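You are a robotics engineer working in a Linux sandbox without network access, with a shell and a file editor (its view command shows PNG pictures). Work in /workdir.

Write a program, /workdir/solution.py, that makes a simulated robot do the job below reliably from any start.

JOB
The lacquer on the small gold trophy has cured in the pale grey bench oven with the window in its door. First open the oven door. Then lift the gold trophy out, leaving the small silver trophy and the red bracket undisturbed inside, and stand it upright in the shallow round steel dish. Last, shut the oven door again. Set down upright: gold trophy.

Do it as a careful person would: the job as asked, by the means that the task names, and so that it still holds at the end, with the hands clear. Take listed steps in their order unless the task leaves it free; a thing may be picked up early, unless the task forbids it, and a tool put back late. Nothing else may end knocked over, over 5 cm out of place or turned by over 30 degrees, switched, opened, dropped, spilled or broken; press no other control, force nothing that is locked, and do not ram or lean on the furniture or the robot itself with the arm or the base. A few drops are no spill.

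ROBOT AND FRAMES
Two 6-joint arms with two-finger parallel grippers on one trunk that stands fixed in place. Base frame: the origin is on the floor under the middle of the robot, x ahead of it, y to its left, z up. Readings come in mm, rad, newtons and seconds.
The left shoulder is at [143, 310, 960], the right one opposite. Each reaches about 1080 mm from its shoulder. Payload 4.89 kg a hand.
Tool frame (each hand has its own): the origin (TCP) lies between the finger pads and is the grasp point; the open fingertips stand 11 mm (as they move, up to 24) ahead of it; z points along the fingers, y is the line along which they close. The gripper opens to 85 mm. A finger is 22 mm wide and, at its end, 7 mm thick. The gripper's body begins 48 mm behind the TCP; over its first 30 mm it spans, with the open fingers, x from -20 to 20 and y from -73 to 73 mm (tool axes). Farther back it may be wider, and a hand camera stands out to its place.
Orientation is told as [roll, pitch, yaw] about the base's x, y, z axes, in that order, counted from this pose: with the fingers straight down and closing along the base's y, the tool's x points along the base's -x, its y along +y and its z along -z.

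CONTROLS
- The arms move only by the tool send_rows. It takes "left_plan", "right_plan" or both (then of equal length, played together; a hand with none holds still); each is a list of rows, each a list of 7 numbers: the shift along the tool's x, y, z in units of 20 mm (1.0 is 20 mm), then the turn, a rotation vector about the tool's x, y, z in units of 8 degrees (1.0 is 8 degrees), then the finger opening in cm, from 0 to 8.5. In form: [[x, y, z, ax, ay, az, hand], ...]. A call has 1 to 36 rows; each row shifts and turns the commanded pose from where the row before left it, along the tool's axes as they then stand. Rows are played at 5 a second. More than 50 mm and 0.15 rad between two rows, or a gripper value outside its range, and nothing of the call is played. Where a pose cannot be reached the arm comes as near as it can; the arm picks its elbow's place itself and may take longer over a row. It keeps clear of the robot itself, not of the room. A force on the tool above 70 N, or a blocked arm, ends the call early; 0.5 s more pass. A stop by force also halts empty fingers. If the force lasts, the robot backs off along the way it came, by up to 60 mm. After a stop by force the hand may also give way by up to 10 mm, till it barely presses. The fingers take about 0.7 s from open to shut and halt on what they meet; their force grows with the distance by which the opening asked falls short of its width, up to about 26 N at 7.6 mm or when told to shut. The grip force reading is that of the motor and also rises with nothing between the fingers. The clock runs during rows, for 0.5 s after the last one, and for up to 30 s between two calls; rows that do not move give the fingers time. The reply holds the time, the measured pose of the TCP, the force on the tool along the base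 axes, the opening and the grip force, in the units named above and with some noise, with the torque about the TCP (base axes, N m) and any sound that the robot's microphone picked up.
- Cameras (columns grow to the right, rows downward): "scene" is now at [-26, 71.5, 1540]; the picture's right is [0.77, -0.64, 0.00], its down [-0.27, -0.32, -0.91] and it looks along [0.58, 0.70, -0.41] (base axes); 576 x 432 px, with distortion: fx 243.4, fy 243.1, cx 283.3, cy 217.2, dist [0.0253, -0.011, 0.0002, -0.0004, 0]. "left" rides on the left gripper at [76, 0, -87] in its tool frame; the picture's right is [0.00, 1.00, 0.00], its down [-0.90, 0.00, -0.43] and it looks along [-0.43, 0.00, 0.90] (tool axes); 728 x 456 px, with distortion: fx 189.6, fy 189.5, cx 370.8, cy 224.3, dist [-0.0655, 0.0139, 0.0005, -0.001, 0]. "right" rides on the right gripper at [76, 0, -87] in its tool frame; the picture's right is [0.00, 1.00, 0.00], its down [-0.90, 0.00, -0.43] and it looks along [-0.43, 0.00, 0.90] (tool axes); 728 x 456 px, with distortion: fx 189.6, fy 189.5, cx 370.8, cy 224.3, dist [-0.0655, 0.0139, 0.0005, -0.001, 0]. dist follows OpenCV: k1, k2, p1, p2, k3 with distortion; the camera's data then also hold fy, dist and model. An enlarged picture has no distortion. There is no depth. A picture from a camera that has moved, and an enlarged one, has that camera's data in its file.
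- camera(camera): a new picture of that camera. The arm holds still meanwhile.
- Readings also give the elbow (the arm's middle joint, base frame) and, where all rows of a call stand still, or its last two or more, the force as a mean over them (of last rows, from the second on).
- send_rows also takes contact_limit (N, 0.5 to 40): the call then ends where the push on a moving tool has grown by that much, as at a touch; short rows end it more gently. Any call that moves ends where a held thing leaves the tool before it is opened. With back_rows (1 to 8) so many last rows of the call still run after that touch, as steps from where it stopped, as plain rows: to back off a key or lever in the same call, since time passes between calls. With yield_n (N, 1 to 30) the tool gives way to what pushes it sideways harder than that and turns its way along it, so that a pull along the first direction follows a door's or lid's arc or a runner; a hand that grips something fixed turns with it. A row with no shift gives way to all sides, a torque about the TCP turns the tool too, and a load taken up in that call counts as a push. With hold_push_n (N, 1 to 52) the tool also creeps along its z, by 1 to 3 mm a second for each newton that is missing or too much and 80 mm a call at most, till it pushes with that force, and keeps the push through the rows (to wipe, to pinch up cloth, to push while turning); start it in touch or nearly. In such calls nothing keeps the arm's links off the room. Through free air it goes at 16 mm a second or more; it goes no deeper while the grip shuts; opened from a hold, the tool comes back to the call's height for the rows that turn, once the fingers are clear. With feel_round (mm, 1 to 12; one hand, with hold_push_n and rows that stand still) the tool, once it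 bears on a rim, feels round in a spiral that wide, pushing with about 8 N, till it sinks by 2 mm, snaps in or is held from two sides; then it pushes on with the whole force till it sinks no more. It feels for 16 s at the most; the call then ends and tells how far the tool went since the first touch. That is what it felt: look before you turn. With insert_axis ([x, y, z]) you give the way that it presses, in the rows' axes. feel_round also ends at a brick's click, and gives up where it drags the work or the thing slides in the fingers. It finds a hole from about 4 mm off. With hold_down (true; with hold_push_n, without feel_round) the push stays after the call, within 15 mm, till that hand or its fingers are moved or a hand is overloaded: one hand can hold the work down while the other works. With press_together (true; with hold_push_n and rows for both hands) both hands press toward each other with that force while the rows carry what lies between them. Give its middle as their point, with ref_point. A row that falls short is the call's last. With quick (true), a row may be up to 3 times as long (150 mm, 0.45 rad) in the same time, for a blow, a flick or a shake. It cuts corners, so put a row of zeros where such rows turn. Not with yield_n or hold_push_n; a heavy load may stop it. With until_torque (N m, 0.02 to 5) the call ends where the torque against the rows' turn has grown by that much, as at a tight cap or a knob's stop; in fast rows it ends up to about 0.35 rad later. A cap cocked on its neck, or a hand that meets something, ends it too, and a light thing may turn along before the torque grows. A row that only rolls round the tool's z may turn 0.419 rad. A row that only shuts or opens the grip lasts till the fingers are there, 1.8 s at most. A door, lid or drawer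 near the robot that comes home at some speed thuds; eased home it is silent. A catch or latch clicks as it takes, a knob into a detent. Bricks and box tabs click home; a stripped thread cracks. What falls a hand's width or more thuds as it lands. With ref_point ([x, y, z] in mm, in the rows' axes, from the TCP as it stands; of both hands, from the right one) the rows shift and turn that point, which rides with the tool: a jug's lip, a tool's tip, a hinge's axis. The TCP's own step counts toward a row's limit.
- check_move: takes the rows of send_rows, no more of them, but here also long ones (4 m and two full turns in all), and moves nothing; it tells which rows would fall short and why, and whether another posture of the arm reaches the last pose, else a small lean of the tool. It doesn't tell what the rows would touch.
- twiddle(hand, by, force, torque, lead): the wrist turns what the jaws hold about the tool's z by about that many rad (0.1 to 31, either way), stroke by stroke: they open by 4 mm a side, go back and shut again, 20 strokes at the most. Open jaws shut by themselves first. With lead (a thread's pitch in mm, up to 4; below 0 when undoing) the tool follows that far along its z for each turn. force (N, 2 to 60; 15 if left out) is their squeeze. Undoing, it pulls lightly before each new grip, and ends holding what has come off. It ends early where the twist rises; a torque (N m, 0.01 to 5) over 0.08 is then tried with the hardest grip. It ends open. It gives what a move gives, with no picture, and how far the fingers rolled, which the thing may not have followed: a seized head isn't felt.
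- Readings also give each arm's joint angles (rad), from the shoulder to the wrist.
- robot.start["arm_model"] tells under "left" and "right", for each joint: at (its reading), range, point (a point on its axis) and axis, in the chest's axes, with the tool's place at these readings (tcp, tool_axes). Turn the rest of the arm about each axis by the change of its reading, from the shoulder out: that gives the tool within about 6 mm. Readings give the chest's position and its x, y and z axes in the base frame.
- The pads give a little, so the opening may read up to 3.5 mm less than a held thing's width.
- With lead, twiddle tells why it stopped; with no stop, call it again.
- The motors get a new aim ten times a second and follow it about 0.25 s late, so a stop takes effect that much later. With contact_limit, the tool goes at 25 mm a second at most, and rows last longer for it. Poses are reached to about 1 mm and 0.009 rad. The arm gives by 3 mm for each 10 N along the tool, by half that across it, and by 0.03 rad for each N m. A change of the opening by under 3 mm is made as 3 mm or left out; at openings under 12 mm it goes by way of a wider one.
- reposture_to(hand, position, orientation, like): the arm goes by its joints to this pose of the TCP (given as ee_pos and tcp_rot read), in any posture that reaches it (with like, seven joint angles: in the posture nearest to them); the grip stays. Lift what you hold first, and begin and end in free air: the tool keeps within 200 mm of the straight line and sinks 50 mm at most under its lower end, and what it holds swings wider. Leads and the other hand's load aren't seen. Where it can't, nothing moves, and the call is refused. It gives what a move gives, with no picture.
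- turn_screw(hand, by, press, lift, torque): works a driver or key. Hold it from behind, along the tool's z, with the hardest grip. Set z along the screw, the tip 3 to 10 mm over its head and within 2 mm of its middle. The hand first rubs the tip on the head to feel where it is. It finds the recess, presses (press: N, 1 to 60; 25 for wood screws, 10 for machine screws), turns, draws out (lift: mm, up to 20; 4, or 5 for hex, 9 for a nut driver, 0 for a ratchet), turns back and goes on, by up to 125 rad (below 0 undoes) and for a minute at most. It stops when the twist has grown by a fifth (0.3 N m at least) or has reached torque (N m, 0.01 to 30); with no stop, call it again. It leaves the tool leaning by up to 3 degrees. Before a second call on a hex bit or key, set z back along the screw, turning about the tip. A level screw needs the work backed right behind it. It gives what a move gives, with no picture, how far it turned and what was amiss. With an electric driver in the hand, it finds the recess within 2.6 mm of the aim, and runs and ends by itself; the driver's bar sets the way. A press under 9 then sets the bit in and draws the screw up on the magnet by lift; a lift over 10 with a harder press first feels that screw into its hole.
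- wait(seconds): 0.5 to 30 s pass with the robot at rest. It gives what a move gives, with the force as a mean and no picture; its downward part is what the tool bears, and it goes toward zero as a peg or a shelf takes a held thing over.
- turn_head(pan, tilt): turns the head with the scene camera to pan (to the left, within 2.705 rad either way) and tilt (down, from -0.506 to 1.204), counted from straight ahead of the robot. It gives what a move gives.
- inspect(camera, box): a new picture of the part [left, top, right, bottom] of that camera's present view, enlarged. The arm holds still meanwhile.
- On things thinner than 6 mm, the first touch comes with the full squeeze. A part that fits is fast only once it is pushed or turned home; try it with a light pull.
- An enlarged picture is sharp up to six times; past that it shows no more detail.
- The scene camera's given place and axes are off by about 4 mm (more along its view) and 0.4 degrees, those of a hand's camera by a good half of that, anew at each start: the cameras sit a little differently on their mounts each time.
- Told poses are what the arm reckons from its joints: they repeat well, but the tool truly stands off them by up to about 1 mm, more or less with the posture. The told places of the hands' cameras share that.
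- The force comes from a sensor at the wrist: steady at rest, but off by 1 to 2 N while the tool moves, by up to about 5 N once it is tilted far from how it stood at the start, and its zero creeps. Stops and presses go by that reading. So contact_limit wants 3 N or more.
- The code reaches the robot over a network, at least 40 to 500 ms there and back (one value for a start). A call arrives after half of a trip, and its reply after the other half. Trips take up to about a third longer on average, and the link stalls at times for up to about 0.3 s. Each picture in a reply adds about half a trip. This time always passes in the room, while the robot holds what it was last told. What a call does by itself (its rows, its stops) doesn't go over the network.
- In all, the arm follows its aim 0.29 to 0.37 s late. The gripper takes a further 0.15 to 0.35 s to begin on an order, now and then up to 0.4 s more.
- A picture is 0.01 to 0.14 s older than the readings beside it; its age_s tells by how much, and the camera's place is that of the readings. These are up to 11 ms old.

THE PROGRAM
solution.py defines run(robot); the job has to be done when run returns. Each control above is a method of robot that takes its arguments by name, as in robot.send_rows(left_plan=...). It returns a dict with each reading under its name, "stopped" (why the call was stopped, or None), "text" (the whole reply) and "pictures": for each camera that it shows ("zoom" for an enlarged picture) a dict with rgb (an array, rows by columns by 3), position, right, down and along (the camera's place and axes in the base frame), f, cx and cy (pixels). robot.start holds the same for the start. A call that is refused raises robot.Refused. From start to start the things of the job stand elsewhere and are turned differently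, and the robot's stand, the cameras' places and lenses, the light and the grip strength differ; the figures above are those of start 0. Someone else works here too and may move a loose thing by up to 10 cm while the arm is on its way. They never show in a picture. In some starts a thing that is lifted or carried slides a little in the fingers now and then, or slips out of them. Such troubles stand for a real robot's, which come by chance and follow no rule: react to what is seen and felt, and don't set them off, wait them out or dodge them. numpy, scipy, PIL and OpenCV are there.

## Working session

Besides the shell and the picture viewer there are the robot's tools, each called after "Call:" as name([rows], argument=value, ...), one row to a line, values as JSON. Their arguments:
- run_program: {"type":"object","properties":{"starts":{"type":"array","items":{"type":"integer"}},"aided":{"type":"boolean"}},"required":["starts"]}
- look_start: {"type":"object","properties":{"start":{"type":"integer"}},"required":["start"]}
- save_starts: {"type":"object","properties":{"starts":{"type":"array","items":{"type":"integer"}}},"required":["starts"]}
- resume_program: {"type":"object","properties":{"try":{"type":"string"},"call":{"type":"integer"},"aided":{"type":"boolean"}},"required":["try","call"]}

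Start 0 reads:
clock: 0.0
left_ee_pos: [416.6, 521.1, 1217.2]
left_tcp_rot: [0.0, 0.0, 0.0]
left_force: [0.0, 0.0, 0.0]
left_ft_torque: [0.0, 0.0, 0.0]
left_gripper_width: 85.2
left_gripper_force: 0.1
left_joint angles: [-0.646, -0.321, 0.0, 1.646, 1.323, 1.571, -0.646]
left_elbow: [-43.0, 334.0, 1362.9]
right_ee_pos: [386.4, 28.4, 1225.2]
right_tcp_rot: [0.002, 0.002, 0.002]
right_force: [0.0, 0.0, 0.0]
right_ft_torque: [0.0, 0.0, 0.0]
right_gripper_width: 85.2
right_gripper_force: 0.0
right_joint angles: [0.696, 0.131, 0.0, 1.218, 1.349, 1.569, 0.695]
right_elbow: [98.1, -379.0, 1380.9]
chest position: [-0.0, 0.0, 960.1]
chest axes: [[1.0, 0.0002, 0.0], [-0.0002, 1.0, 0.0], [0.0, 0.0, 1.0]]
head pan, tilt: [0.873, 0.428]
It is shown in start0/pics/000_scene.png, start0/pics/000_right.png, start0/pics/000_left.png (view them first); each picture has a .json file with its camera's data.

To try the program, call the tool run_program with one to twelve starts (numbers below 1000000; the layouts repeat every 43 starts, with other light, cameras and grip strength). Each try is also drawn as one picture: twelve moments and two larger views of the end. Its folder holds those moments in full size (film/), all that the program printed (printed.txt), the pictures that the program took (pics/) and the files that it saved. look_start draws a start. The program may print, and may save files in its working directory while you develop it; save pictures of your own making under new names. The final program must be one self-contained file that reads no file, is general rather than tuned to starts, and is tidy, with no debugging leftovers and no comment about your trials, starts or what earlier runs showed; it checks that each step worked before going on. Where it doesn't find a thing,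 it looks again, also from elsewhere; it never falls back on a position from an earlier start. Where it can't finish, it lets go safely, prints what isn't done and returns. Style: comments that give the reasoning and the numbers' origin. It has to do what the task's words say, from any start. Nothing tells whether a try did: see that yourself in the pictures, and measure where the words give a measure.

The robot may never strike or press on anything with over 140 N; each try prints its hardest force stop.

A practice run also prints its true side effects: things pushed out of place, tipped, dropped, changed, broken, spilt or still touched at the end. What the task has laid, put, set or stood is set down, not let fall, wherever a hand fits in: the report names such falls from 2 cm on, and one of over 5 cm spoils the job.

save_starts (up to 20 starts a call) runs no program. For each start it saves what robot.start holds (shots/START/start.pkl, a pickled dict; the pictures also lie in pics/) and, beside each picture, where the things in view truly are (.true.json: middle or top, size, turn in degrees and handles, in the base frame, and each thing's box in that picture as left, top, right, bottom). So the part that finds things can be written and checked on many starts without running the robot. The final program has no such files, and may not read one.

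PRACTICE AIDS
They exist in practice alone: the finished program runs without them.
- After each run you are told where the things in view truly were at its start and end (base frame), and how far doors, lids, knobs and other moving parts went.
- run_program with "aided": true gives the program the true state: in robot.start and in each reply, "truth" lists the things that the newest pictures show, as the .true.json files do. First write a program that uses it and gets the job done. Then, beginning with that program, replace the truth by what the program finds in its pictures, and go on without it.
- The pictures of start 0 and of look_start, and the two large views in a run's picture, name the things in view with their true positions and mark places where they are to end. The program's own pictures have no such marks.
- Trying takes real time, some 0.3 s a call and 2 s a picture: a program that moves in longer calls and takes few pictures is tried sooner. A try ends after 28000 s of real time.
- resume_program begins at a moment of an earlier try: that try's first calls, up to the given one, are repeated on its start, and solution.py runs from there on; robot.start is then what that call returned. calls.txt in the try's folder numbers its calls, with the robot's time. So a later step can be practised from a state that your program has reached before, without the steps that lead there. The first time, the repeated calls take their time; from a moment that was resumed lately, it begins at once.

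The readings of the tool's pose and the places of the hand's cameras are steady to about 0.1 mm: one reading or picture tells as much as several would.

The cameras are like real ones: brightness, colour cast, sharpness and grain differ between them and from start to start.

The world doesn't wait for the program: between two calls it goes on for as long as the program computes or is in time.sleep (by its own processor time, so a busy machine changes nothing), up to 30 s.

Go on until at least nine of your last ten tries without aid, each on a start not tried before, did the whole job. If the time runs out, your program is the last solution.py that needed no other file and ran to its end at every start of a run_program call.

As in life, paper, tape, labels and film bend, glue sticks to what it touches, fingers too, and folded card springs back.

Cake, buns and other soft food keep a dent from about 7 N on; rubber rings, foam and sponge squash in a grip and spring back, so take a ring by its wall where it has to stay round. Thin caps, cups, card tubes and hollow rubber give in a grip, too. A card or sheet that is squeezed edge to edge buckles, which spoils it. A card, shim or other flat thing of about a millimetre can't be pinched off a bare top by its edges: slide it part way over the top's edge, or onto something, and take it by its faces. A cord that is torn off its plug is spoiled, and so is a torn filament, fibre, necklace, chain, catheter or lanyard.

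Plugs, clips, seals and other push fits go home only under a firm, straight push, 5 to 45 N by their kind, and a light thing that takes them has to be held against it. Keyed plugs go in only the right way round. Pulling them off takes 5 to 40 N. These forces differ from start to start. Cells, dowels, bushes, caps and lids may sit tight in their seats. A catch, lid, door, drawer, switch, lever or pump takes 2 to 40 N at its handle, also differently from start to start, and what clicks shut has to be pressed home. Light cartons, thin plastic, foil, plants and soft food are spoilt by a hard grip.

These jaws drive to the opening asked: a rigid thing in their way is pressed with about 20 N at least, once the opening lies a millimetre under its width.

```bash
cd /workdir; ls -laR . | head -50; cat start0/pics/*.json; nproc; free -g; python3 -c "import cv2, scipy, numpy; print(cv2.__version__, scipy.__version__, numpy.__version__)"
```

```text
.:
total 16
drwxr-xr-x  4 agent agent 4096 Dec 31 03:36 .
drwxr-xr-x 22 root  root  4096 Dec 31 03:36 ..
drwxr-xr-x  2 agent agent 4096 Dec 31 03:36 pics
drwxr-xr-x  3 agent agent 4096 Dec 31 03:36 start0

./pics:
total 8
drwxr-xr-x 2 agent agent 4096 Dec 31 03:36 .
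drwxr-xr-x 4 agent agent 4096 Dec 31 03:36 ..

./start0:
total 12
drwxr-xr-x 3 agent agent 4096 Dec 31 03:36 .
drwxr-xr-x 4 agent agent 4096 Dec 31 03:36 ..
drwxr-xr-x 2 agent agent 4096 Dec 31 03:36 pics

./start0/pics:
total 1336
drwxr-xr-x 2 agent agent   4096 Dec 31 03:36 .
drwxr-xr-x 3 agent agent   4096 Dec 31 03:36 ..
-rw-r--r-- 1 agent agent    271 Jan  1  1970 000_left.json
-rw-r--r-- 1 agent agent 463402 Jan  1  1970 000_left.png
-rw-r--r-- 1 agent agent    270 Jan  1  1970 000_right.json
-rw-r--r-- 1 agent agent 472345 Jan  1  1970 000_right.png
-rw-r--r-- 1 agent agent    271 Jan  1  1970 000_scene.json
-rw-r--r-- 1 agent agent 403263 Jan  1  1970 000_scene.png
{"position": [341.5, 521.2, 1303.4], "right": [-0.0031, 1.0, 0.0001], "down": [0.9029, 0.0027, 0.4298], "along": [0.4298, 0.0014, -0.9029], "f": 189.6, "cx": 370.8, "cy": 224.3, "fy": 189.5, "dist": [-0.0655, 0.0139, 0.0005, -0.001, 0], "model": "radial", "age_s": 0.044}{"position": [310.2, 28.9, 1312.4], "right": [-0.0035, 1.0, 0.0015], "down": [0.9036, 0.0025, 0.4284], "along": [0.4284, 0.0029, -0.9036], "f": 189.6, "cx": 370.8, "cy": 224.3, "fy": 189.5, "dist": [-0.0655, 0.0139, 0.0005, -0.001, 0], "model": "radial", "age_s": 0.051}{"position": [-26.0, 71.5, 1540.0], "right": [0.7663, -0.6425, 0.0], "down": [-0.266, -0.3173, -0.9103], "along": [0.5848, 0.6975, -0.414], "f": 243.4, "cx": 283.3, "cy": 217.2, "fy": 243.1, "dist": [0.0253, -0.011, 0.0002, -0.0004, 0], "model": "radial", "age_s": 0.039}2
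               total        used        free      shared  buff/cache   available
Mem:               3           0           3           0           0           3
Swap:              0           0           0
4.12.0 1.16.1 2.3.5
```

View /workdir/start0/pics/000_scene.png

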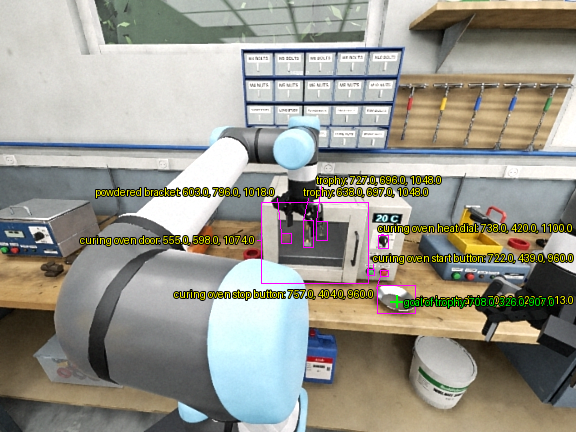

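View /workdir/start0/pics/000_left.png

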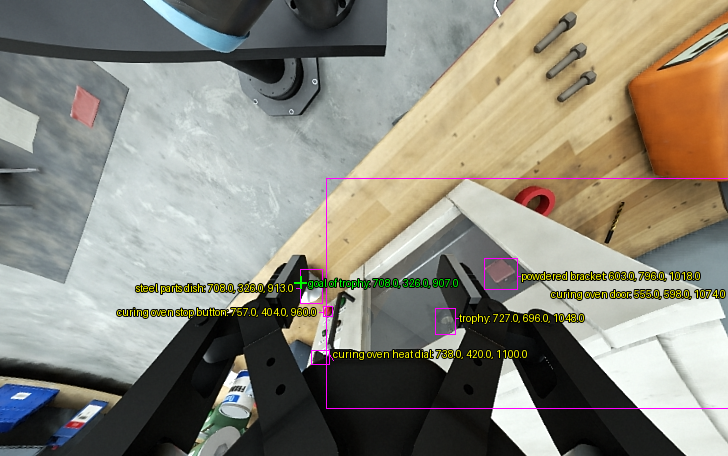

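View /workdir/start0/pics/000_right.png

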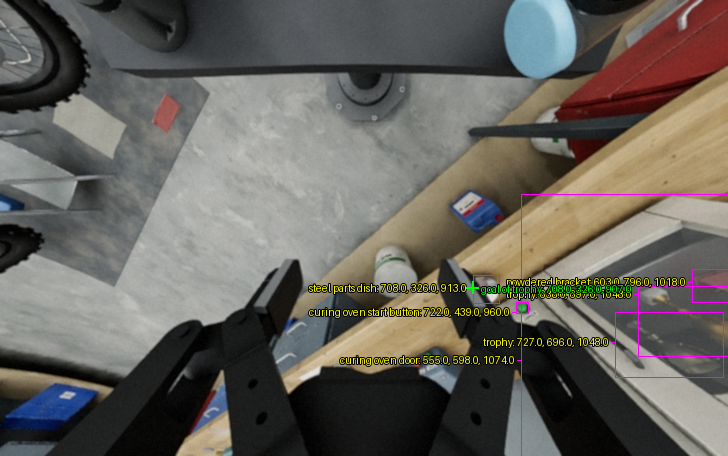

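Call:
save_starts(starts=[0,1,2,3,4,5,6,7,8,9,10,11,12,13,14,15,16,17,18,19])

```text
shots/0: start.pkl, pics/000_scene.true.json, pics/000_right.true.json, pics/000_left.true.json
shots/1: start.pkl, pics/000_scene.true.json, pics/000_right.true.json, pics/000_left.true.json
shots/2: start.pkl, pics/000_scene.true.json, pics/000_right.true.json, pics/000_left.true.json
shots/3: start.pkl, pics/000_scene.true.json, pics/000_right.true.json, pics/000_left.true.json
shots/4: start.pkl, pics/000_scene.true.json, pics/000_right.true.json, pics/000_left.true.json
shots/5: start.pkl, pics/000_scene.true.json, pics/000_right.true.json, pics/000_left.true.json
shots/6: start.pkl, pics/000_scene.true.json, pics/000_right.true.json, pics/000_left.true.json
shots/7: start.pkl, pics/000_scene.true.json, pics/000_right.true.json, pics/000_left.true.json
shots/8: start.pkl, pics/000_scene.true.json, pics/000_right.true.json, pics/000_left.true.json
shots/9: start.pkl, pics/000_scene.true.json, pics/000_right.true.json, pics/000_left.true.json
shots/10: start.pkl, pics/000_scene.true.json, pics/000_right.true.json, pics/000_left.true.json
shots/11: start.pkl, pics/000_scene.true.json, pics/000_right.true.json, pics/000_left.true.json
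shots/12: start.pkl, pics/000_scene.true.json, pics/000_right.true.json, pics/000_left.true.json
shots/13: start.pkl, pics/000_scene.true.json, pics/000_right.true.json, pics/000_left.true.json
shots/14: start.pkl, pics/000_scene.true.json, pics/000_right.true.json, pics/000_left.true.json
shots/15: start.pkl, pics/000_scene.true.json, pics/000_right.true.json, pics/000_left.true.json
shots/16: start.pkl, pics/000_scene.true.json, pics/000_right.true.json, pics/000_left.true.json
shots/17: start.pkl, pics/000_scene.true.json, pics/000_right.true.json, pics/000_left.true.json
shots/18: start.pkl, pics/000_scene.true.json, pics/000_right.true.json, pics/000_left.true.json
shots/19: start.pkl, pics/000_scene.true.json, pics/000_right.true.json, pics/000_left.true.json
```

Call:
look_start(start=1)

```text
clock: 0.0
left_ee_pos: [437.1, 183.9, 1265.1]
left_tcp_rot: [0.0, 0.0, 0.0]
left_force: [0.0, 0.0, 0.0]
left_ft_torque: [0.0, 0.0, 0.0]
left_gripper_width: 85.3
left_gripper_force: 0.1
left_joint angles: [0.253, -0.112, 0.0, 1.36, 1.248, 1.571, 0.253]
left_elbow: [12.0, 424.9, 1382.0]
right_ee_pos: [435.6, -187.6, 1233.3]
right_tcp_rot: [0.0, -0.002, 0.0]
right_force: [0.0, 0.0, 0.0]
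right_ft_torque: [0.0, 0.0, 0.0]
right_gripper_width: 85.3
right_gripper_force: 0.1
right_joint angles: [0.246, -0.141, 0.0, 1.47, 1.33, 1.571, 0.244]
right_elbow: [0.1, -427.8, 1381.0]
chest position: [-0.1, 0.0, 960.0]
chest axes: [[1.0, 0.0, 0.0], [0.0, 1.0, 0.0], [0.0, 0.0, 1.0]]
head pan, tilt: [0.066, 0.597]
pictures: runs/002_start1/pics/000_scene.png, runs/002_start1/pics/000_right.png, runs/002_start1/pics/000_left.png
```

```bash
cd /workdir; cat shots/0/pics/000_scene.true.json; echo; python3 -c "
import pickle
s=pickle.load(open('shots/0/start.pkl','rb'))
for k,v in s.items():
    if k=='pictures':
        for c,p in v.items(): print(c,{a:(b if a!='rgb' else b.shape) for a,b in p.items()})
    else: print(k,v)
"; ls shots/0/pics
```

```text
{"time_s": 0.0, "things": [{"name": "curing oven door", "centre": [555.0, 598.0, 1074.0], "handles": [[627.0, 458.0, 1080.0]], "moves": "turns", "axis": [0.0, 0.0, -1.0], "pivot": [419.0, 716.0, 900.0], "now": 0.0, "shut_open": [0.0, 110.0], "box": [261, 202, 368, 283]}, {"name": "trophy", "centre": [638.0, 697.0, 1048.0], "size": [43.0, 43.0, 104.0], "yaw": -138.0, "tilt": 0, "foot_top_z": [996.0, 1100.0], "box": [303, 220, 313, 247]}, {"name": "steel parts dish", "centre": [708.0, 326.0, 913.0], "size": [124.0, 121.0, 27.0], "yaw": -77.0, "tilt": 0, "foot_top_z": [900.0, 927.0], "box": [377, 285, 415, 313]}, {"name": "trophy", "centre": [727.0, 696.0, 1048.0], "size": [43.0, 43.0, 104.0], "yaw": 154.0, "tilt": 0, "foot_top_z": [996.0, 1100.0], "box": [316, 221, 327, 240]}, {"name": "powdered bracket", "centre": [603.0, 796.0, 1018.0], "size": [80.0, 40.0, 45.0], "yaw": 44.0, "tilt": 0, "foot_top_z": [996.0, 1041.0], "box": [281, 233, 291, 243]}, {"name": "curing oven heat dial", "centre": [738.0, 420.0, 1100.0], "handles":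 [[732.0, 415.0, 1100.0]], "moves": "turns", "axis": [0.71, 0.71, 0.0], "pivot": [746.0, 428.0, 1100.0], "now": 0.0, "shut_open": [0.0, 90.0], "box": [378, 235, 388, 248]}, {"name": "curing oven start button", "centre": [722.0, 439.0, 960.0], "handles": [[718.0, 435.0, 960.0]], "moves": "slides", "axis": [0.71, 0.71, 0.0], "now": -0.0, "shut_open": [0.0, 5.0], "box": [367, 269, 374, 275]}, {"name": "curing oven stop button", "centre": [757.0, 404.0, 960.0], "handles": [[753.0, 400.0, 960.0]], "moves": "slides", "axis": [0.71, 0.71, 0.0], "now": -0.0, "shut_open": [0.0, 5.0], "box": [380, 270, 388, 276]}]}
stopped None
text clock: 0.0
left_ee_pos: [416.6, 521.1, 1217.2]
left_tcp_rot: [0.0, 0.0, 0.0]
left_force: [0.0, 0.0, 0.0]
left_ft_torque: [0.0, 0.0, 0.0]
left_gripper_width: 85.2
left_gripper_force: 0.1
left_joint angles: [-0.646, -0.321, 0.0, 1.646, 1.323, 1.571, -0.646]
left_elbow: [-43.0, 334.0, 1362.9]
right_ee_pos: [386.4, 28.4, 1225.2]
right_tcp_rot: [0.002, 0.002, 0.002]
right_force: [0.0, 0.0, 0.0]
right_ft_torque: [0.0, 0.0, 0.0]
right_gripper_width: 85.2
right_gripper_force: 0.0
right_joint angles: [0.696, 0.131, 0.0, 1.218, 1.349, 1.569, 0.695]
right_elbow: [98.1, -379.0, 1380.9]
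chest position: [-0.0, 0.0, 960.1]
chest axes: [[1.0, 0.0002, 0.0], [-0.0002, 1.0, 0.0], [0.0, 0.0, 1.0]]
head pan, tilt: [0.873, 0.428]
clock 0.0
left_ee_pos [416.6, 521.1, 1217.2]
left_tcp_rot [0.0, 0.0, 0.0]
left_force [0.0, 0.0, 0.0]
left_ft_torque [0.0, 0.0, 0.0]
left_gripper_width 85.2
left_gripper_force 0.1
left_joint angles [-0.646, -0.321, 0.0, 1.646, 1.323, 1.571, -0.646]
left_elbow [-43.0, 334.0, 1362.9]
right_ee_pos [386.4, 28.4, 1225.2]
right_tcp_rot [0.002, 0.002, 0.002]
right_force [0.0, 0.0, 0.0]
right_ft_torque [0.0, 0.0, 0.0]
right_gripper_width 85.2
right_gripper_force 0.0
right_joint angles [0.696, 0.131, 0.0, 1.218, 1.349, 1.569, 0.695]
right_elbow [98.1, -379.0, 1380.9]
chest position [-0.0, 0.0, 960.1]
chest axes [[1.0, 0.0002, 0.0], [-0.0002, 1.0, 0.0], [0.0, 0.0, 1.0]]
head pan, tilt [0.873, 0.428]
scene {'position': array([ -26. ,   71.5, 1540. ]), 'right': array([ 0.7663, -0.6425,  0.    ]), 'down': array([-0.266 , -0.3173, -0.9103]), 'along': array([ 0.5848,  0.6975, -0.414 ]), 'f': 243.4, 'cx': 283.3, 'cy': 217.2, 'fy': 243.1, 'dist': array([ 0.0253, -0.011 ,  0.0002, -0.0004,  0.    ]), 'model': 'radial', 'age_s': 0.039, 'rgb': (432, 576, 3)}
right {'position': array([ 310.2,   28.9, 1312.4]), 'right': array([-0.0035,  1.    ,  0.0015]), 'down': array([0.9036, 0.0025, 0.4284]), 'along': array([ 0.4284,  0.0029, -0.9036]), 'f': 189.6, 'cx': 370.8, 'cy': 224.3, 'fy': 189.5, 'dist': array([-0.0655,  0.0139,  0.0005, -0.001 ,  0.    ]), 'model': 'radial', 'age_s': 0.051, 'rgb': (456, 728, 3)}
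left {'position': array([ 341.5,  521.2, 1303.4]), 'right': array([-3.1e-03,  1.0e+00,  1.0e-04]), 'down': array([0.9029, 0.0027, 0.4298]), 'along': array([ 0.4298,  0.0014, -0.9029]), 'f': 189.6, 'cx': 370.8, 'cy': 224.3, 'fy': 189.5, 'dist': array([-0.0655,  0.0139,  0.0005, -0.001 ,  0.    ]), 'model': 'radial', 'age_s': 0.044, 'rgb': (456, 728, 3)}
arm_model {'left': {'at': [-0.6456, -0.32149, 0.0, 1.64532, 1.32366, 1.57062, -0.64507], 'range': [[-2.96706, 2.96706], [-1.65806, 1.95477], [0.0, 0.0], [0.03491, 2.86234], [-1.15192, 4.76475], [-2.96706, 2.96706], [-3.05433, 3.05433]], 'point': [[60.0, 420.0, 0.0], [143.0, 309.8, 0.0], [143.0, 309.8, 0.0], [-43.1, 333.6, 403.2], [260.5, 562.3, 499.1], [336.9, 460.9, 499.1], [416.8, 521.0, 399.1]], 'axis': [[0.0, 0.0, -1.0], [-0.6017, 0.7987, 0.0], [0.0, 0.0, 0.0], [-0.6017, 0.7987, 0.0], [0.6017, -0.7987, 0.0], [0.7987, 0.6017, 0.0], [-0.0002, 0.0002, 1.0]], 'slides': [False, False, False, False, False, False, False], 'tcp': [416.8, 521.0, 257.1], 'tool_axes': [[-1.0, -0.0006, -0.0002], [-0.0006, 1.0, -0.0002], [0.0002, -0.0002, -1.0]]}, 'right': {'at': [0.69656, 0.13107, 0.0, 1.21894, 1.34966, 1.5687, 0.69534], 'range': [[-2.96706, 2.96706], [-1.65806, 1.95477], [0.0, 0.0], [0.03491, 2.86234], [-1.15192, 4.76475], [-2.96706, 2.96706], [-3.05433, 3.05433]], 'point': [[60.0, -420.0, 0.0], [-28.5, -314.2, 0.0], [-28.5, -314.2, 0.0], [98.1, -379.0, 421.4], [391.4, -133.6, 507.3], [310.0, -36.2, 507.3], [386.5, 28.1, 407.2]], 'axis': [[0.0, 0.0, 1.0], [-0.6416, 0.767, 0.0], [0.0, 0.0, 0.0], [-0.6416, 0.767, 0.0], [0.6416, -0.767, 0.0], [-0.767, -0.6416, 0.0002], [-0.0015, 0.0015, -1.0]], 'slides': [False, False, False, False, False, False, False], 'tcp': [386.3, 28.3, 265.2], 'tool_axes': [[-1.0, -0.0012, 0.0015], [-0.0012, 1.0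, 0.0015], [-0.0015, 0.0015, -1.0]]}}
000_left.json
000_left.png
000_left.true.json
000_right.json
000_right.png
000_right.true.json
000_scene.json
000_scene.png
000_scene.true.json
```

View /workdir/runs/002_start1/pics/000_scene.png

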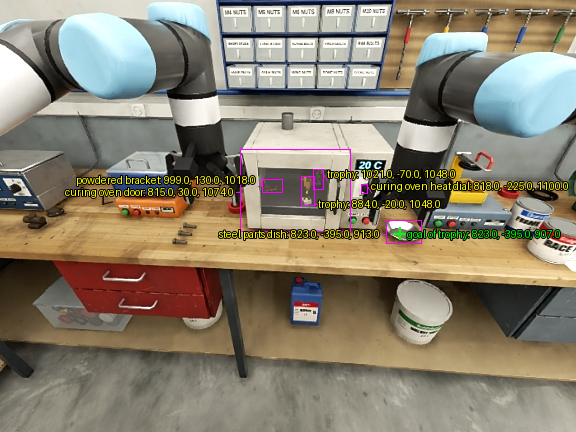

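Call:
save_starts(starts=[20,21,22,23,24,25,26,27,28,29,30,31,32])

```text
shots/20: start.pkl, pics/000_scene.true.json, pics/000_right.true.json, pics/000_left.true.json
shots/21: start.pkl, pics/000_scene.true.json, pics/000_right.true.json, pics/000_left.true.json
shots/22: start.pkl, pics/000_scene.true.json, pics/000_right.true.json, pics/000_left.true.json
shots/23: start.pkl, pics/000_scene.true.json, pics/000_right.true.json, pics/000_left.true.json
shots/24: start.pkl, pics/000_scene.true.json, pics/000_right.true.json, pics/000_left.true.json
shots/25: start.pkl, pics/000_scene.true.json, pics/000_right.true.json, pics/000_left.true.json
shots/26: start.pkl, pics/000_scene.true.json, pics/000_right.true.json, pics/000_left.true.json
shots/27: start.pkl, pics/000_scene.true.json, pics/000_right.true.json, pics/000_left.true.json
shots/28: start.pkl, pics/000_scene.true.json, pics/000_right.true.json, pics/000_left.true.json
shots/29: start.pkl, pics/000_scene.true.json, pics/000_right.true.json, pics/000_left.true.json
shots/30: start.pkl, pics/000_scene.true.json, pics/000_right.true.json, pics/000_left.true.json
shots/31: start.pkl, pics/000_scene.true.json, pics/000_right.true.json, pics/000_left.true.json
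shots/32: start.pkl, pics/000_scene.true.json, pics/000_right.true.json, pics/000_left.true.json
```

```bash
cd /workdir; mkdir -p dev; cat > dev/tab.py <<'E'
import json,pickle,numpy as np,glob
for s in range(33):
    st=pickle.load(open(f'shots/{s}/start.pkl','rb'))
    th={}
    L=[]
    for c in ['scene','left','right']:
        for t in json.load(open(f'shots/{s}/pics/000_{c}.true.json'))['things']:
            key=(t['name'],tuple(t['centre']))
            if key not in th: th[key]=t
    T=list(th.values())
    door=[t for t in T if t['name']=='curing oven door'][0]
    ax=[t for t in T if 'axis' in t and t['name']!='curing oven door']
    piv=np.array(door['pivot']); c=np.array(door['centre']); h=np.array(door['handles'][0])
    btn=[t for t in T if 'button' in t['name']]
    n=np.array(ax[0]['axis']) if ax else None
    ang=np.degrees(np.arctan2(n[1],n[0]))
    a=np.radians(ang); 
    R=np.array([[np.cos(a),np.sin(a),0],[-np.sin(a),np.cos(a),0],[0,0,1]])
    f=lambda p:np.round(R@(np.array(p)-piv)).astype(int).tolist()
    print(s,'ang %.0f'%ang,'piv',piv,'ax',door['axis'][2],'c',f(c),'h',f(h),door['shut_open'],'head',st['head pan, tilt'],'robot',f([0,0,piv[2]]), 'L',st['left_ee_pos'],'R',st['right_ee_pos'])
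    for t in T:
        if t is door: continue
        print('      ',t['name'],f(t['centre']),t.get('size'),t.get('yaw'),t.get('foot_top_z'))
E
python3 dev/tab.py | head -150
```

```text
0 ang 45 piv [419. 716. 900.] ax -1.0 c [13, -180, 174] h [-35, -330, 180] [0.0, 110.0] head [0.873, 0.428] robot [-803, -210, 0] L [416.6, 521.1, 1217.2] R [386.4, 28.4, 1225.2]
       trophy [141, -168, 148] [43.0, 43.0, 104.0] -138.0 [996.0, 1100.0]
       steel parts dish [-71, -480, 13] [124.0, 121.0, 27.0] -77.0 [900.0, 927.0]
       trophy [204, -232, 148] [43.0, 43.0, 104.0] 154.0 [996.0, 1100.0]
       powdered bracket [187, -74, 118] [80.0, 40.0, 45.0] 44.0 [996.0, 1041.0]
       curing oven heat dial [16, -435, 200] None None None
       curing oven start button [18, -410, 60] None None None
       curing oven stop button [18, -460, 60] None None None
1 ang 0 piv [803. 210. 900.] ax -1.0 c [12, -180, 174] h [-36, -330, 180] [0.0, 110.0] head [0.066, 0.597] robot [-803, -210, 0] L [437.1, 183.9, 1265.1] R [435.6, -187.6, 1233.3]
       trophy [81, -230, 148] [43.0, 43.0, 104.0] -155.0 [996.0, 1100.0]
       steel parts dish [20, -605, 13] [124.0, 121.0, 27.0] 85.0 [900.0, 927.0]
       trophy [218, -280, 148] [43.0, 43.0, 104.0] 153.0 [996.0, 1100.0]
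       powdered bracket [196, -80, 118] [80.0, 40.0, 45.0] -60.0 [996.0, 1041.0]
       curing oven heat dial [15, -435, 200] None None None
2 ang 0 piv [753. 260. 900.] ax -1.0 c [12, -181, 174] h [-36, -330, 180] [0.0, 110.0] head [0.115, 0.503] robot [-753, -260, 0] L [516.4, 217.6, 1219.1] R [373.6, -104.6, 1280.1]
       trophy [237, -63, 148] [43.0, 43.0, 104.0] 154.0 [996.0, 1100.0]
       steel parts dish [-72, -475, 13] [124.0, 121.0, 27.0] -97.0 [900.0, 927.0]
       trophy [110, -255, 148] [43.0, 43.0, 104.0] -154.0 [996.0, 1100.0]
       powdered bracket [98, -85, 118] [80.0, 40.0, 45.0] 160.0 [996.0, 1041.0]
       curing oven heat dial [15, -435, 200] None None None
       tarnished bolt [-93, 238, 10] [50.0, 21.0, 24.0] -90.0 [895.0, 925.0]
3 ang 0 piv [853. 260. 900.] ax -1.0 c [12, -181, 174] h [-36, -330, 180] [0.0, 110.0] head [0.035, 0.463] robot [-853, -260, 0] L [439.4, 177.9, 1241.9] R [454.1, -136.9, 1224.5]
       trophy [74, -86, 148] [43.0, 43.0, 104.0] 30.0 [996.0, 1100.0]
       steel parts dish [-96, -652, 13] [124.0, 121.0, 27.0] -16.0 [900.0, 927.0]
       trophy [69, -165, 148] [43.0, 43.0, 104.0] -37.0 [996.0, 1100.0]
       powdered bracket [169, -275, 118] [80.0, 40.0, 45.0] -152.0 [996.0, 1041.0]
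       curing oven heat dial [15, -435, 200] None None NoneTraceback (most recent call last):
  File "/workdir/dev/tab.py", line 16, in <module>
    ang=np.degrees(np.arctan2(n[1],n[0]))
                              ~^^^
TypeError: 'NoneType' object is not subscriptable
```

```bash
cd /workdir; cat > dev/sheet.py <<'E'
import pickle,numpy as np,cv2
for k in range(3):
    ims=[]
    for s in range(k*12,k*12+12):
        try:
            st=pickle.load(open(f'shots/{s}/start.pkl','rb'))
            im=st['pictures']['scene']['rgb'][:,:,::-1].copy()
        except Exception as e:
            im=np.zeros((432,576,3),np.uint8)
        cv2.putText(im,str(s),(5,25),0,0.9,(0,0,255),2)
        ims.append(im)
    cv2.imwrite(f'dev/sheet{k}.png',np.vstack([np.hstack(ims[i*3:i*3+3]) for i in range(4)]))
E
python3 dev/sheet.py
```

```text
(no output)
```

```bash
cd /workdir; cat > dev/tab.py <<'E'
import json,pickle,numpy as np,glob
for s in range(33):
    st=pickle.load(open(f'shots/{s}/start.pkl','rb'))
    th={}
    for c in ['scene','left','right']:
        for t in json.load(open(f'shots/{s}/pics/000_{c}.true.json'))['things']:
            key=(t['name'],tuple(t['centre']))
            if key not in th: th[key]=t
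    T=list(th.values())
    door=[t for t in T if t['name']=='curing oven door']
    if not door: print(s,'no door',T); continue
    door=door[0]
    piv=np.array(door['pivot']); c=np.array(door['centre']); h=np.array(door['handles'][0])
    d=h-piv
    ang=np.degrees(np.arctan2(d[1],d[0])-np.arctan2(-330,-36))
    ang=(ang+180)%360-180
    a=np.radians(ang); 
    R=np.array([[np.cos(a),np.sin(a),0],[-np.sin(a),np.cos(a),0],[0,0,1]])
    f=lambda p:np.round(R@(np.array(p)-piv)).astype(int).tolist()
    print(s,'ang %.1f'%ang,'piv',piv,'ax',door['axis'][2],'h',f(h),door['shut_open'][1],'head',st['head pan, tilt'],'robot',f([0,0,piv[2]])[:2], 'L',np.round(st['left_ee_pos']),'R',np.round(st['right_ee_pos']))
    print('      ',' | '.join(f"{t['name'].split()[-1]} {f(t['centre'])} {'' if t.get('size') in ([43,43,104],[124,121,27],[80,40,45]) else t.get('size')}" for t in sorted(T,key=lambda t:t['name']) if not t['name'].startswith('curing')))
E
python3 dev/tab.py
```

```text
0 ang 45.1 piv [419. 716. 900.] ax -1.0 h [-36, -329, 180] 110.0 head [0.873, 0.428] robot [-803, -209] L [ 417.  521. 1217.] R [ 386.   28. 1225.]
       bracket [187, -74, 118]  | dish [-72, -480, 13]  | trophy [141, -169, 148]  | trophy [203, -232, 148] 
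1 ang 0.0 piv [803. 210. 900.] ax -1.0 h [-36, -330, 180] 110.0 head [0.066, 0.597] robot [-803, -210] L [ 437.  184. 1265.] R [ 436. -188. 1233.]
       bracket [196, -80, 118]  | dish [20, -605, 13]  | trophy [81, -230, 148]  | trophy [218, -280, 148] 
2 ang 0.0 piv [753. 260. 900.] ax -1.0 h [-36, -330, 180] 110.0 head [0.115, 0.503] robot [-753, -260] L [ 516.  218. 1219.] R [ 374. -105. 1280.]
       bracket [98, -85, 118]  | dish [-72, -475, 13]  | bolt [-93, 238, 10] [50.0, 21.0, 24.0] | trophy [237, -63, 148]  | trophy [110, -255, 148] 
3 ang 0.0 piv [853. 260. 900.] ax -1.0 h [-36, -330, 180] 110.0 head [0.035, 0.463] robot [-853, -260] L [ 439.  178. 1242.] R [ 454. -137. 1224.]
       bracket [169, -275, 118]  | dish [-96, -652, 13]  | trophy [74, -86, 148]  | trophy [69, -165, 148] 
4 ang 0.0 piv [803. 210. 900.] ax -1.0 h [-36, -330, 180] 110.0 head [0.147, 0.511] robot [-803, -210] L [ 363.  136. 1259.] R [ 350. -167. 1288.]
       bracket [238, -211, 118]  | dish [-75, -495, 13]  | trophy [180, -93, 148]  | trophy [64, -129, 148] 
5 ang 0.0 piv [853. 260. 900.] ax -1.0 h [-36, -330, 180] 110.0 head [0.087, 0.642] robot [-853, -260] L [ 355.  157. 1312.] R [ 363. -139. 1291.]
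       bracket [84, -225, 118]  | dish [109, -625, 13]  | trophy [88, -93, 148]  | trophy [168, -239, 148] 
6 ang 0.0 piv [853. 260. 900.] ax -1.0 h [-36, -330, 180] 110.0 head [0.003, 0.536] robot [-853, -260] L [ 366.  129. 1272.] R [ 345. -178. 1289.]
       bracket [257, -242, 118]  | dish [0, -638, 13]  | trophy [184, -81, 148]  | trophy [176, -203, 148] 
7 ang 0.0 piv [753. 160. 900.] ax -1.0 h [-36, -330, 180] 110.0 head [0.023, 0.508] robot [-753, -160] L [ 378.   85. 1232.] R [ 348. -171. 1312.]
       bracket [112, -97, 118]  | dish [-42, -419, 13]  | trophy [66, -210, 148]  | trophy [203, -97, 148] 
8 ang 0.0 piv [753. 210. 900.] ax -1.0 h [-36, -330, 180] 110.0 head [-0.072, 0.436] robot [-753, -210] L [ 432.  195. 1263.] R [ 340. -188. 1319.]
       bracket [185, -172, 118]  | dish [15, -675, 13]  | trophy [76, -53, 148]  | trophy [81, -141, 148] 
9 ang 0.0 piv [853. 260. 900.] ax -1.0 h [-36, -330, 180] 110.0 head [0.117, 0.394] robot [-853, -260] L [ 364.  135. 1264.] R [ 433. -192. 1255.]
       bracket [103, -191, 118]  | dish [-49, -588, 13]  | trophy [136, -102, 148]  | trophy [255, -181, 148] 
10 ang 0.0 piv [753. 210. 900.] ax -1.0 h [-36, -330, 180] 110.0 head [-0.103, 0.525] robot [-753, -210] L [ 430.  201. 1276.] R [ 366. -129. 1309.]
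       bracket [153, -151, 118]  | dish [-100, -482, 13]  | trophy [230, -295, 148]  | trophy [133, -259, 148] 
11 ang 0.0 piv [853. 160. 900.] ax -1.0 h [-36, -330, 180] 110.0 head [-0.01, 0.597] robot [-853, -160] L [ 461.  112. 1190.] R [ 459. -323. 1258.]
       bracket [242, -173, 118]  | dish [-25, -709, 13]  | trophy [107, -142, 148]  | trophy [183, -262, 148] 
12 ang 0.0 piv [703. 210. 900.] ax -1.0 h [-36, -330, 180] 110.0 head [-0.014, 0.485] robot [-703, -210] L [ 359.  148. 1275.] R [ 438. -183. 1232.]
       bracket [123, -155, 118]  | dish [106, -587, 13]  | trophy [79, -64, 148]  | trophy [171, -291, 148] 
13 ang 0.0 piv [853. 460. 900.] ax -1.0 h [-36, -330, 180] 110.0 head [0.36, 0.536] robot [-853, -460] L [ 447.  338. 1277.] R [ 382.  -69. 1293.]
       bracket [222, -86, 118]  | dish [-100, -577, 13]  | trophy [167, -237, 148]  | trophy [83, -161, 148] 
14 ang 0.0 piv [753. 260. 900.] ax -1.0 h [-36, -330, 180] 110.0 head [0.166, 0.529] robot [-753, -260] L [ 350.  167. 1286.] R [ 430. -199. 1243.]
       bracket [122, -152, 118]  | dish [78, -586, 13]  | trophy [204, -138, 148]  | trophy [144, -290, 148] 
15 ang 0.0 piv [753. 160. 900.] ax -1.0 h [-36, -330, 180] 110.0 head [-0.145, 0.592] robot [-753, -160] L [ 521.  207. 1214.] R [ 426. -209. 1249.]
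       bracket [222, -281, 118]  | dish [-38, -495, 13]  | bolt [-93, 238, 10] [50.0, 21.0, 24.0] | bolt [-43, 238, 10] [50.0, 21.0, 24.0] | bolt [7, 238, 10] [50.0, 21.0, 24.0] | trophy [253, -71, 148]  | trophy [103, -245, 148] 
16 ang 0.0 piv [803. 160. 900.] ax -1.0 h [-36, -330, 180] 110.0 head [-0.117, 0.487] robot [-803, -160] L [ 457.  126. 1212.] R [ 436. -188. 1248.]
       bracket [228, -138, 118]  | dish [-97, -543, 13]  | trophy [68, -53, 148]  | trophy [140, -245, 148] 
17 ang 0.0 piv [753. 360. 900.] ax -1.0 h [-36, -330, 180] 110.0 head [0.148, 0.445] robot [-753, -360] L [ 470.  304. 1266.] R [ 380.  -78. 1244.]
       bracket [194, -108, 118]  | dish [-32, -699, 13]  | trophy [139, -182, 148]  | trophy [240, -255, 148] 
18 ang 0.0 piv [803. 110. 900.] ax -1.0 h [-36, -330, 180] 110.0 head [0.035, 0.452] robot [-803, -110] L [ 372.  110. 1287.] R [ 519. -382. 1248.]
       bracket [186, -182, 118]  | dish [-86, -465, 13]  | trophy [119, -302, 148]  | trophy [81, -121, 148] 
19 ang 0.0 piv [803. 160. 900.] ax -1.0 h [-36, -330, 180] 110.0 head [-0.056, 0.656] robot [-803, -160] L [ 378.   86. 1284.] R [ 484. -284. 1220.]
       bracket [96, -76, 118]  | dish [-40, -751, 13]  | trophy [224, -252, 148]  | trophy [111, -172, 148] 
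20 ang 0.0 piv [803. 210. 900.] ax -1.0 h [-36, -330, 180] 110.0 head [0.201, 0.457] robot [-803, -210] L [ 353.  162. 1292.] R [ 513. -226. 1226.]
       bracket [136, -97, 118]  | dish [-101, -444, 13]  | trophy [254, -158, 148]  | trophy [235, -277, 148] 
21 ang 0.0 piv [853. 260. 900.] ax -1.0 h [-36, -330, 180] 110.0 head [0.108, 0.557] robot [-853, -260] L [ 330.  205. 1313.] R [ 441. -176. 1228.]
       bracket [85, -72, 118]  | dish [-102, -390, 13]  | trophy [235, -255, 148]  | trophy [110, -193, 148] 
22 ang 0.0 piv [803. 160. 900.] ax -1.0 h [-36, -330, 180] 110.0 head [-0.037, 0.621] robot [-803, -160] L [ 370.  117. 1318.] R [ 489. -273. 1212.]
       bracket [146, -135, 118]  | dish [-63, -453, 13]  | trophy [243, -156, 148]  | trophy [175, -288, 148] 
23 ang 0.0 piv [753. 210. 900.] ax -1.0 h [-36, -330, 180] 110.0 head [-0.045, 0.754] robot [-753, -210] L [ 457.  127. 1215.] R [ 354. -160. 1282.]
       dish [90, -648, 13]  | trophy [221, -154, 148]  | trophy [161, -243, 148] 
24 ang 0.0 piv [803. 210. 900.] ax -1.0 h [-36, -330, 180] 110.0 head [-0.072, 0.394] robot [-803, -210] L [ 359.  147. 1276.] R [ 430. -201. 1264.]
       bracket [123, -266, 118]  | dish [-4, -589, 13]  | trophy [229, -216, 148]  | trophy [234, -291, 148] 
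25 ang 0.0 piv [803. 210. 900.] ax -1.0 h [-36, -330, 180] 110.0 head [0.201, 0.417] robot [-803, -210] L [ 370.  117. 1250.] R [ 359. -146. 1286.]
       bracket [118, -137, 118]  | dish [-90, -410, 13]  | trophy [207, -244, 148]  | trophy [111, -228, 148] 
26 ang -45.0 piv [1070.   76.  900.] ax -1.0 h [-36, -330, 180] 110.0 head [-0.187, 0.494] robot [-703, -810] L [ 432.  195. 1246.] R [ 356. -154. 1289.]
       bracket [226, -207, 118]  | dish [96, -593, 13]  | trophy [162, -59, 148] 
27 ang 0.0 piv [803. 160. 900.] ax -1.0 h [-36, -330, 180] 110.0 head [-0.171, 0.447] robot [-803, -160] L [ 382.   70. 1275.] R [ 404. -249. 1281.]
       bracket [127, -244, 118]  | dish [-78, -723, 13]  | trophy [68, -81, 148]  | trophy [216, -234, 148] 
28 ang 0.0 piv [753. 160. 900.] ax -1.0 h [-36, -330, 180] 110.0 head [-0.147, 0.452] robot [-753, -160] L [ 369.  119. 1297.] R [ 347. -174. 1308.]
       bracket [212, -219, 118]  | dish [-111, -414, 13]  | trophy [229, -124, 148]  | trophy [135, -144, 148] 
29 ang 0.0 piv [803. 210. 900.] ax -1.0 h [-36, -330, 180] 110.0 head [-0.072, 0.41] robot [-803, -210] L [ 374.  103. 1279.] R [ 357. -151. 1313.]
       bracket [89, -107, 118]  | dish [-73, -620, 13]  | trophy [188, -96, 148]  | trophy [171, -255, 148] 
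30 ang 0.0 piv [803. 260. 900.] ax -1.0 h [-36, -330, 180] 110.0 head [0.021, 0.407] robot [-803, -260] L [ 445.  162. 1237.] R [ 438. -182. 1254.]
       bracket [249, -92, 118]  | dish [-93, -605, 13]  | trophy [211, -232, 148]  | trophy [92, -203, 148] 
31 ang 0.0 piv [803. 260. 900.] ax -1.0 h [-36, -330, 180] 110.0 head [-0.054, 0.386] robot [-803, -260] L [ 364.  135. 1300.] R [ 355. -156. 1286.]
       bracket [206, -89, 118]  | dish [-10, -738, 13]  | trophy [80, -98, 148]  | trophy [209, -244, 148] 
32 ang 0.0 piv [753. 210. 900.] ax -1.0 h [-36, -330, 180] 110.0 head [-0.07, 0.494] robot [-753, -210] L [ 511.  231. 1220.] R [ 340. -186. 1294.]
       bracket [141, -217, 118]  | dish [-50, -678, 13]  | bolt [-93, 239, 10] [50.0, 21.0, 24.0] | bolt [-43, 239, 10] [50.0, 21.0, 24.0] | trophy [86, -81, 148]  | trophy [78, -155, 148] 
```

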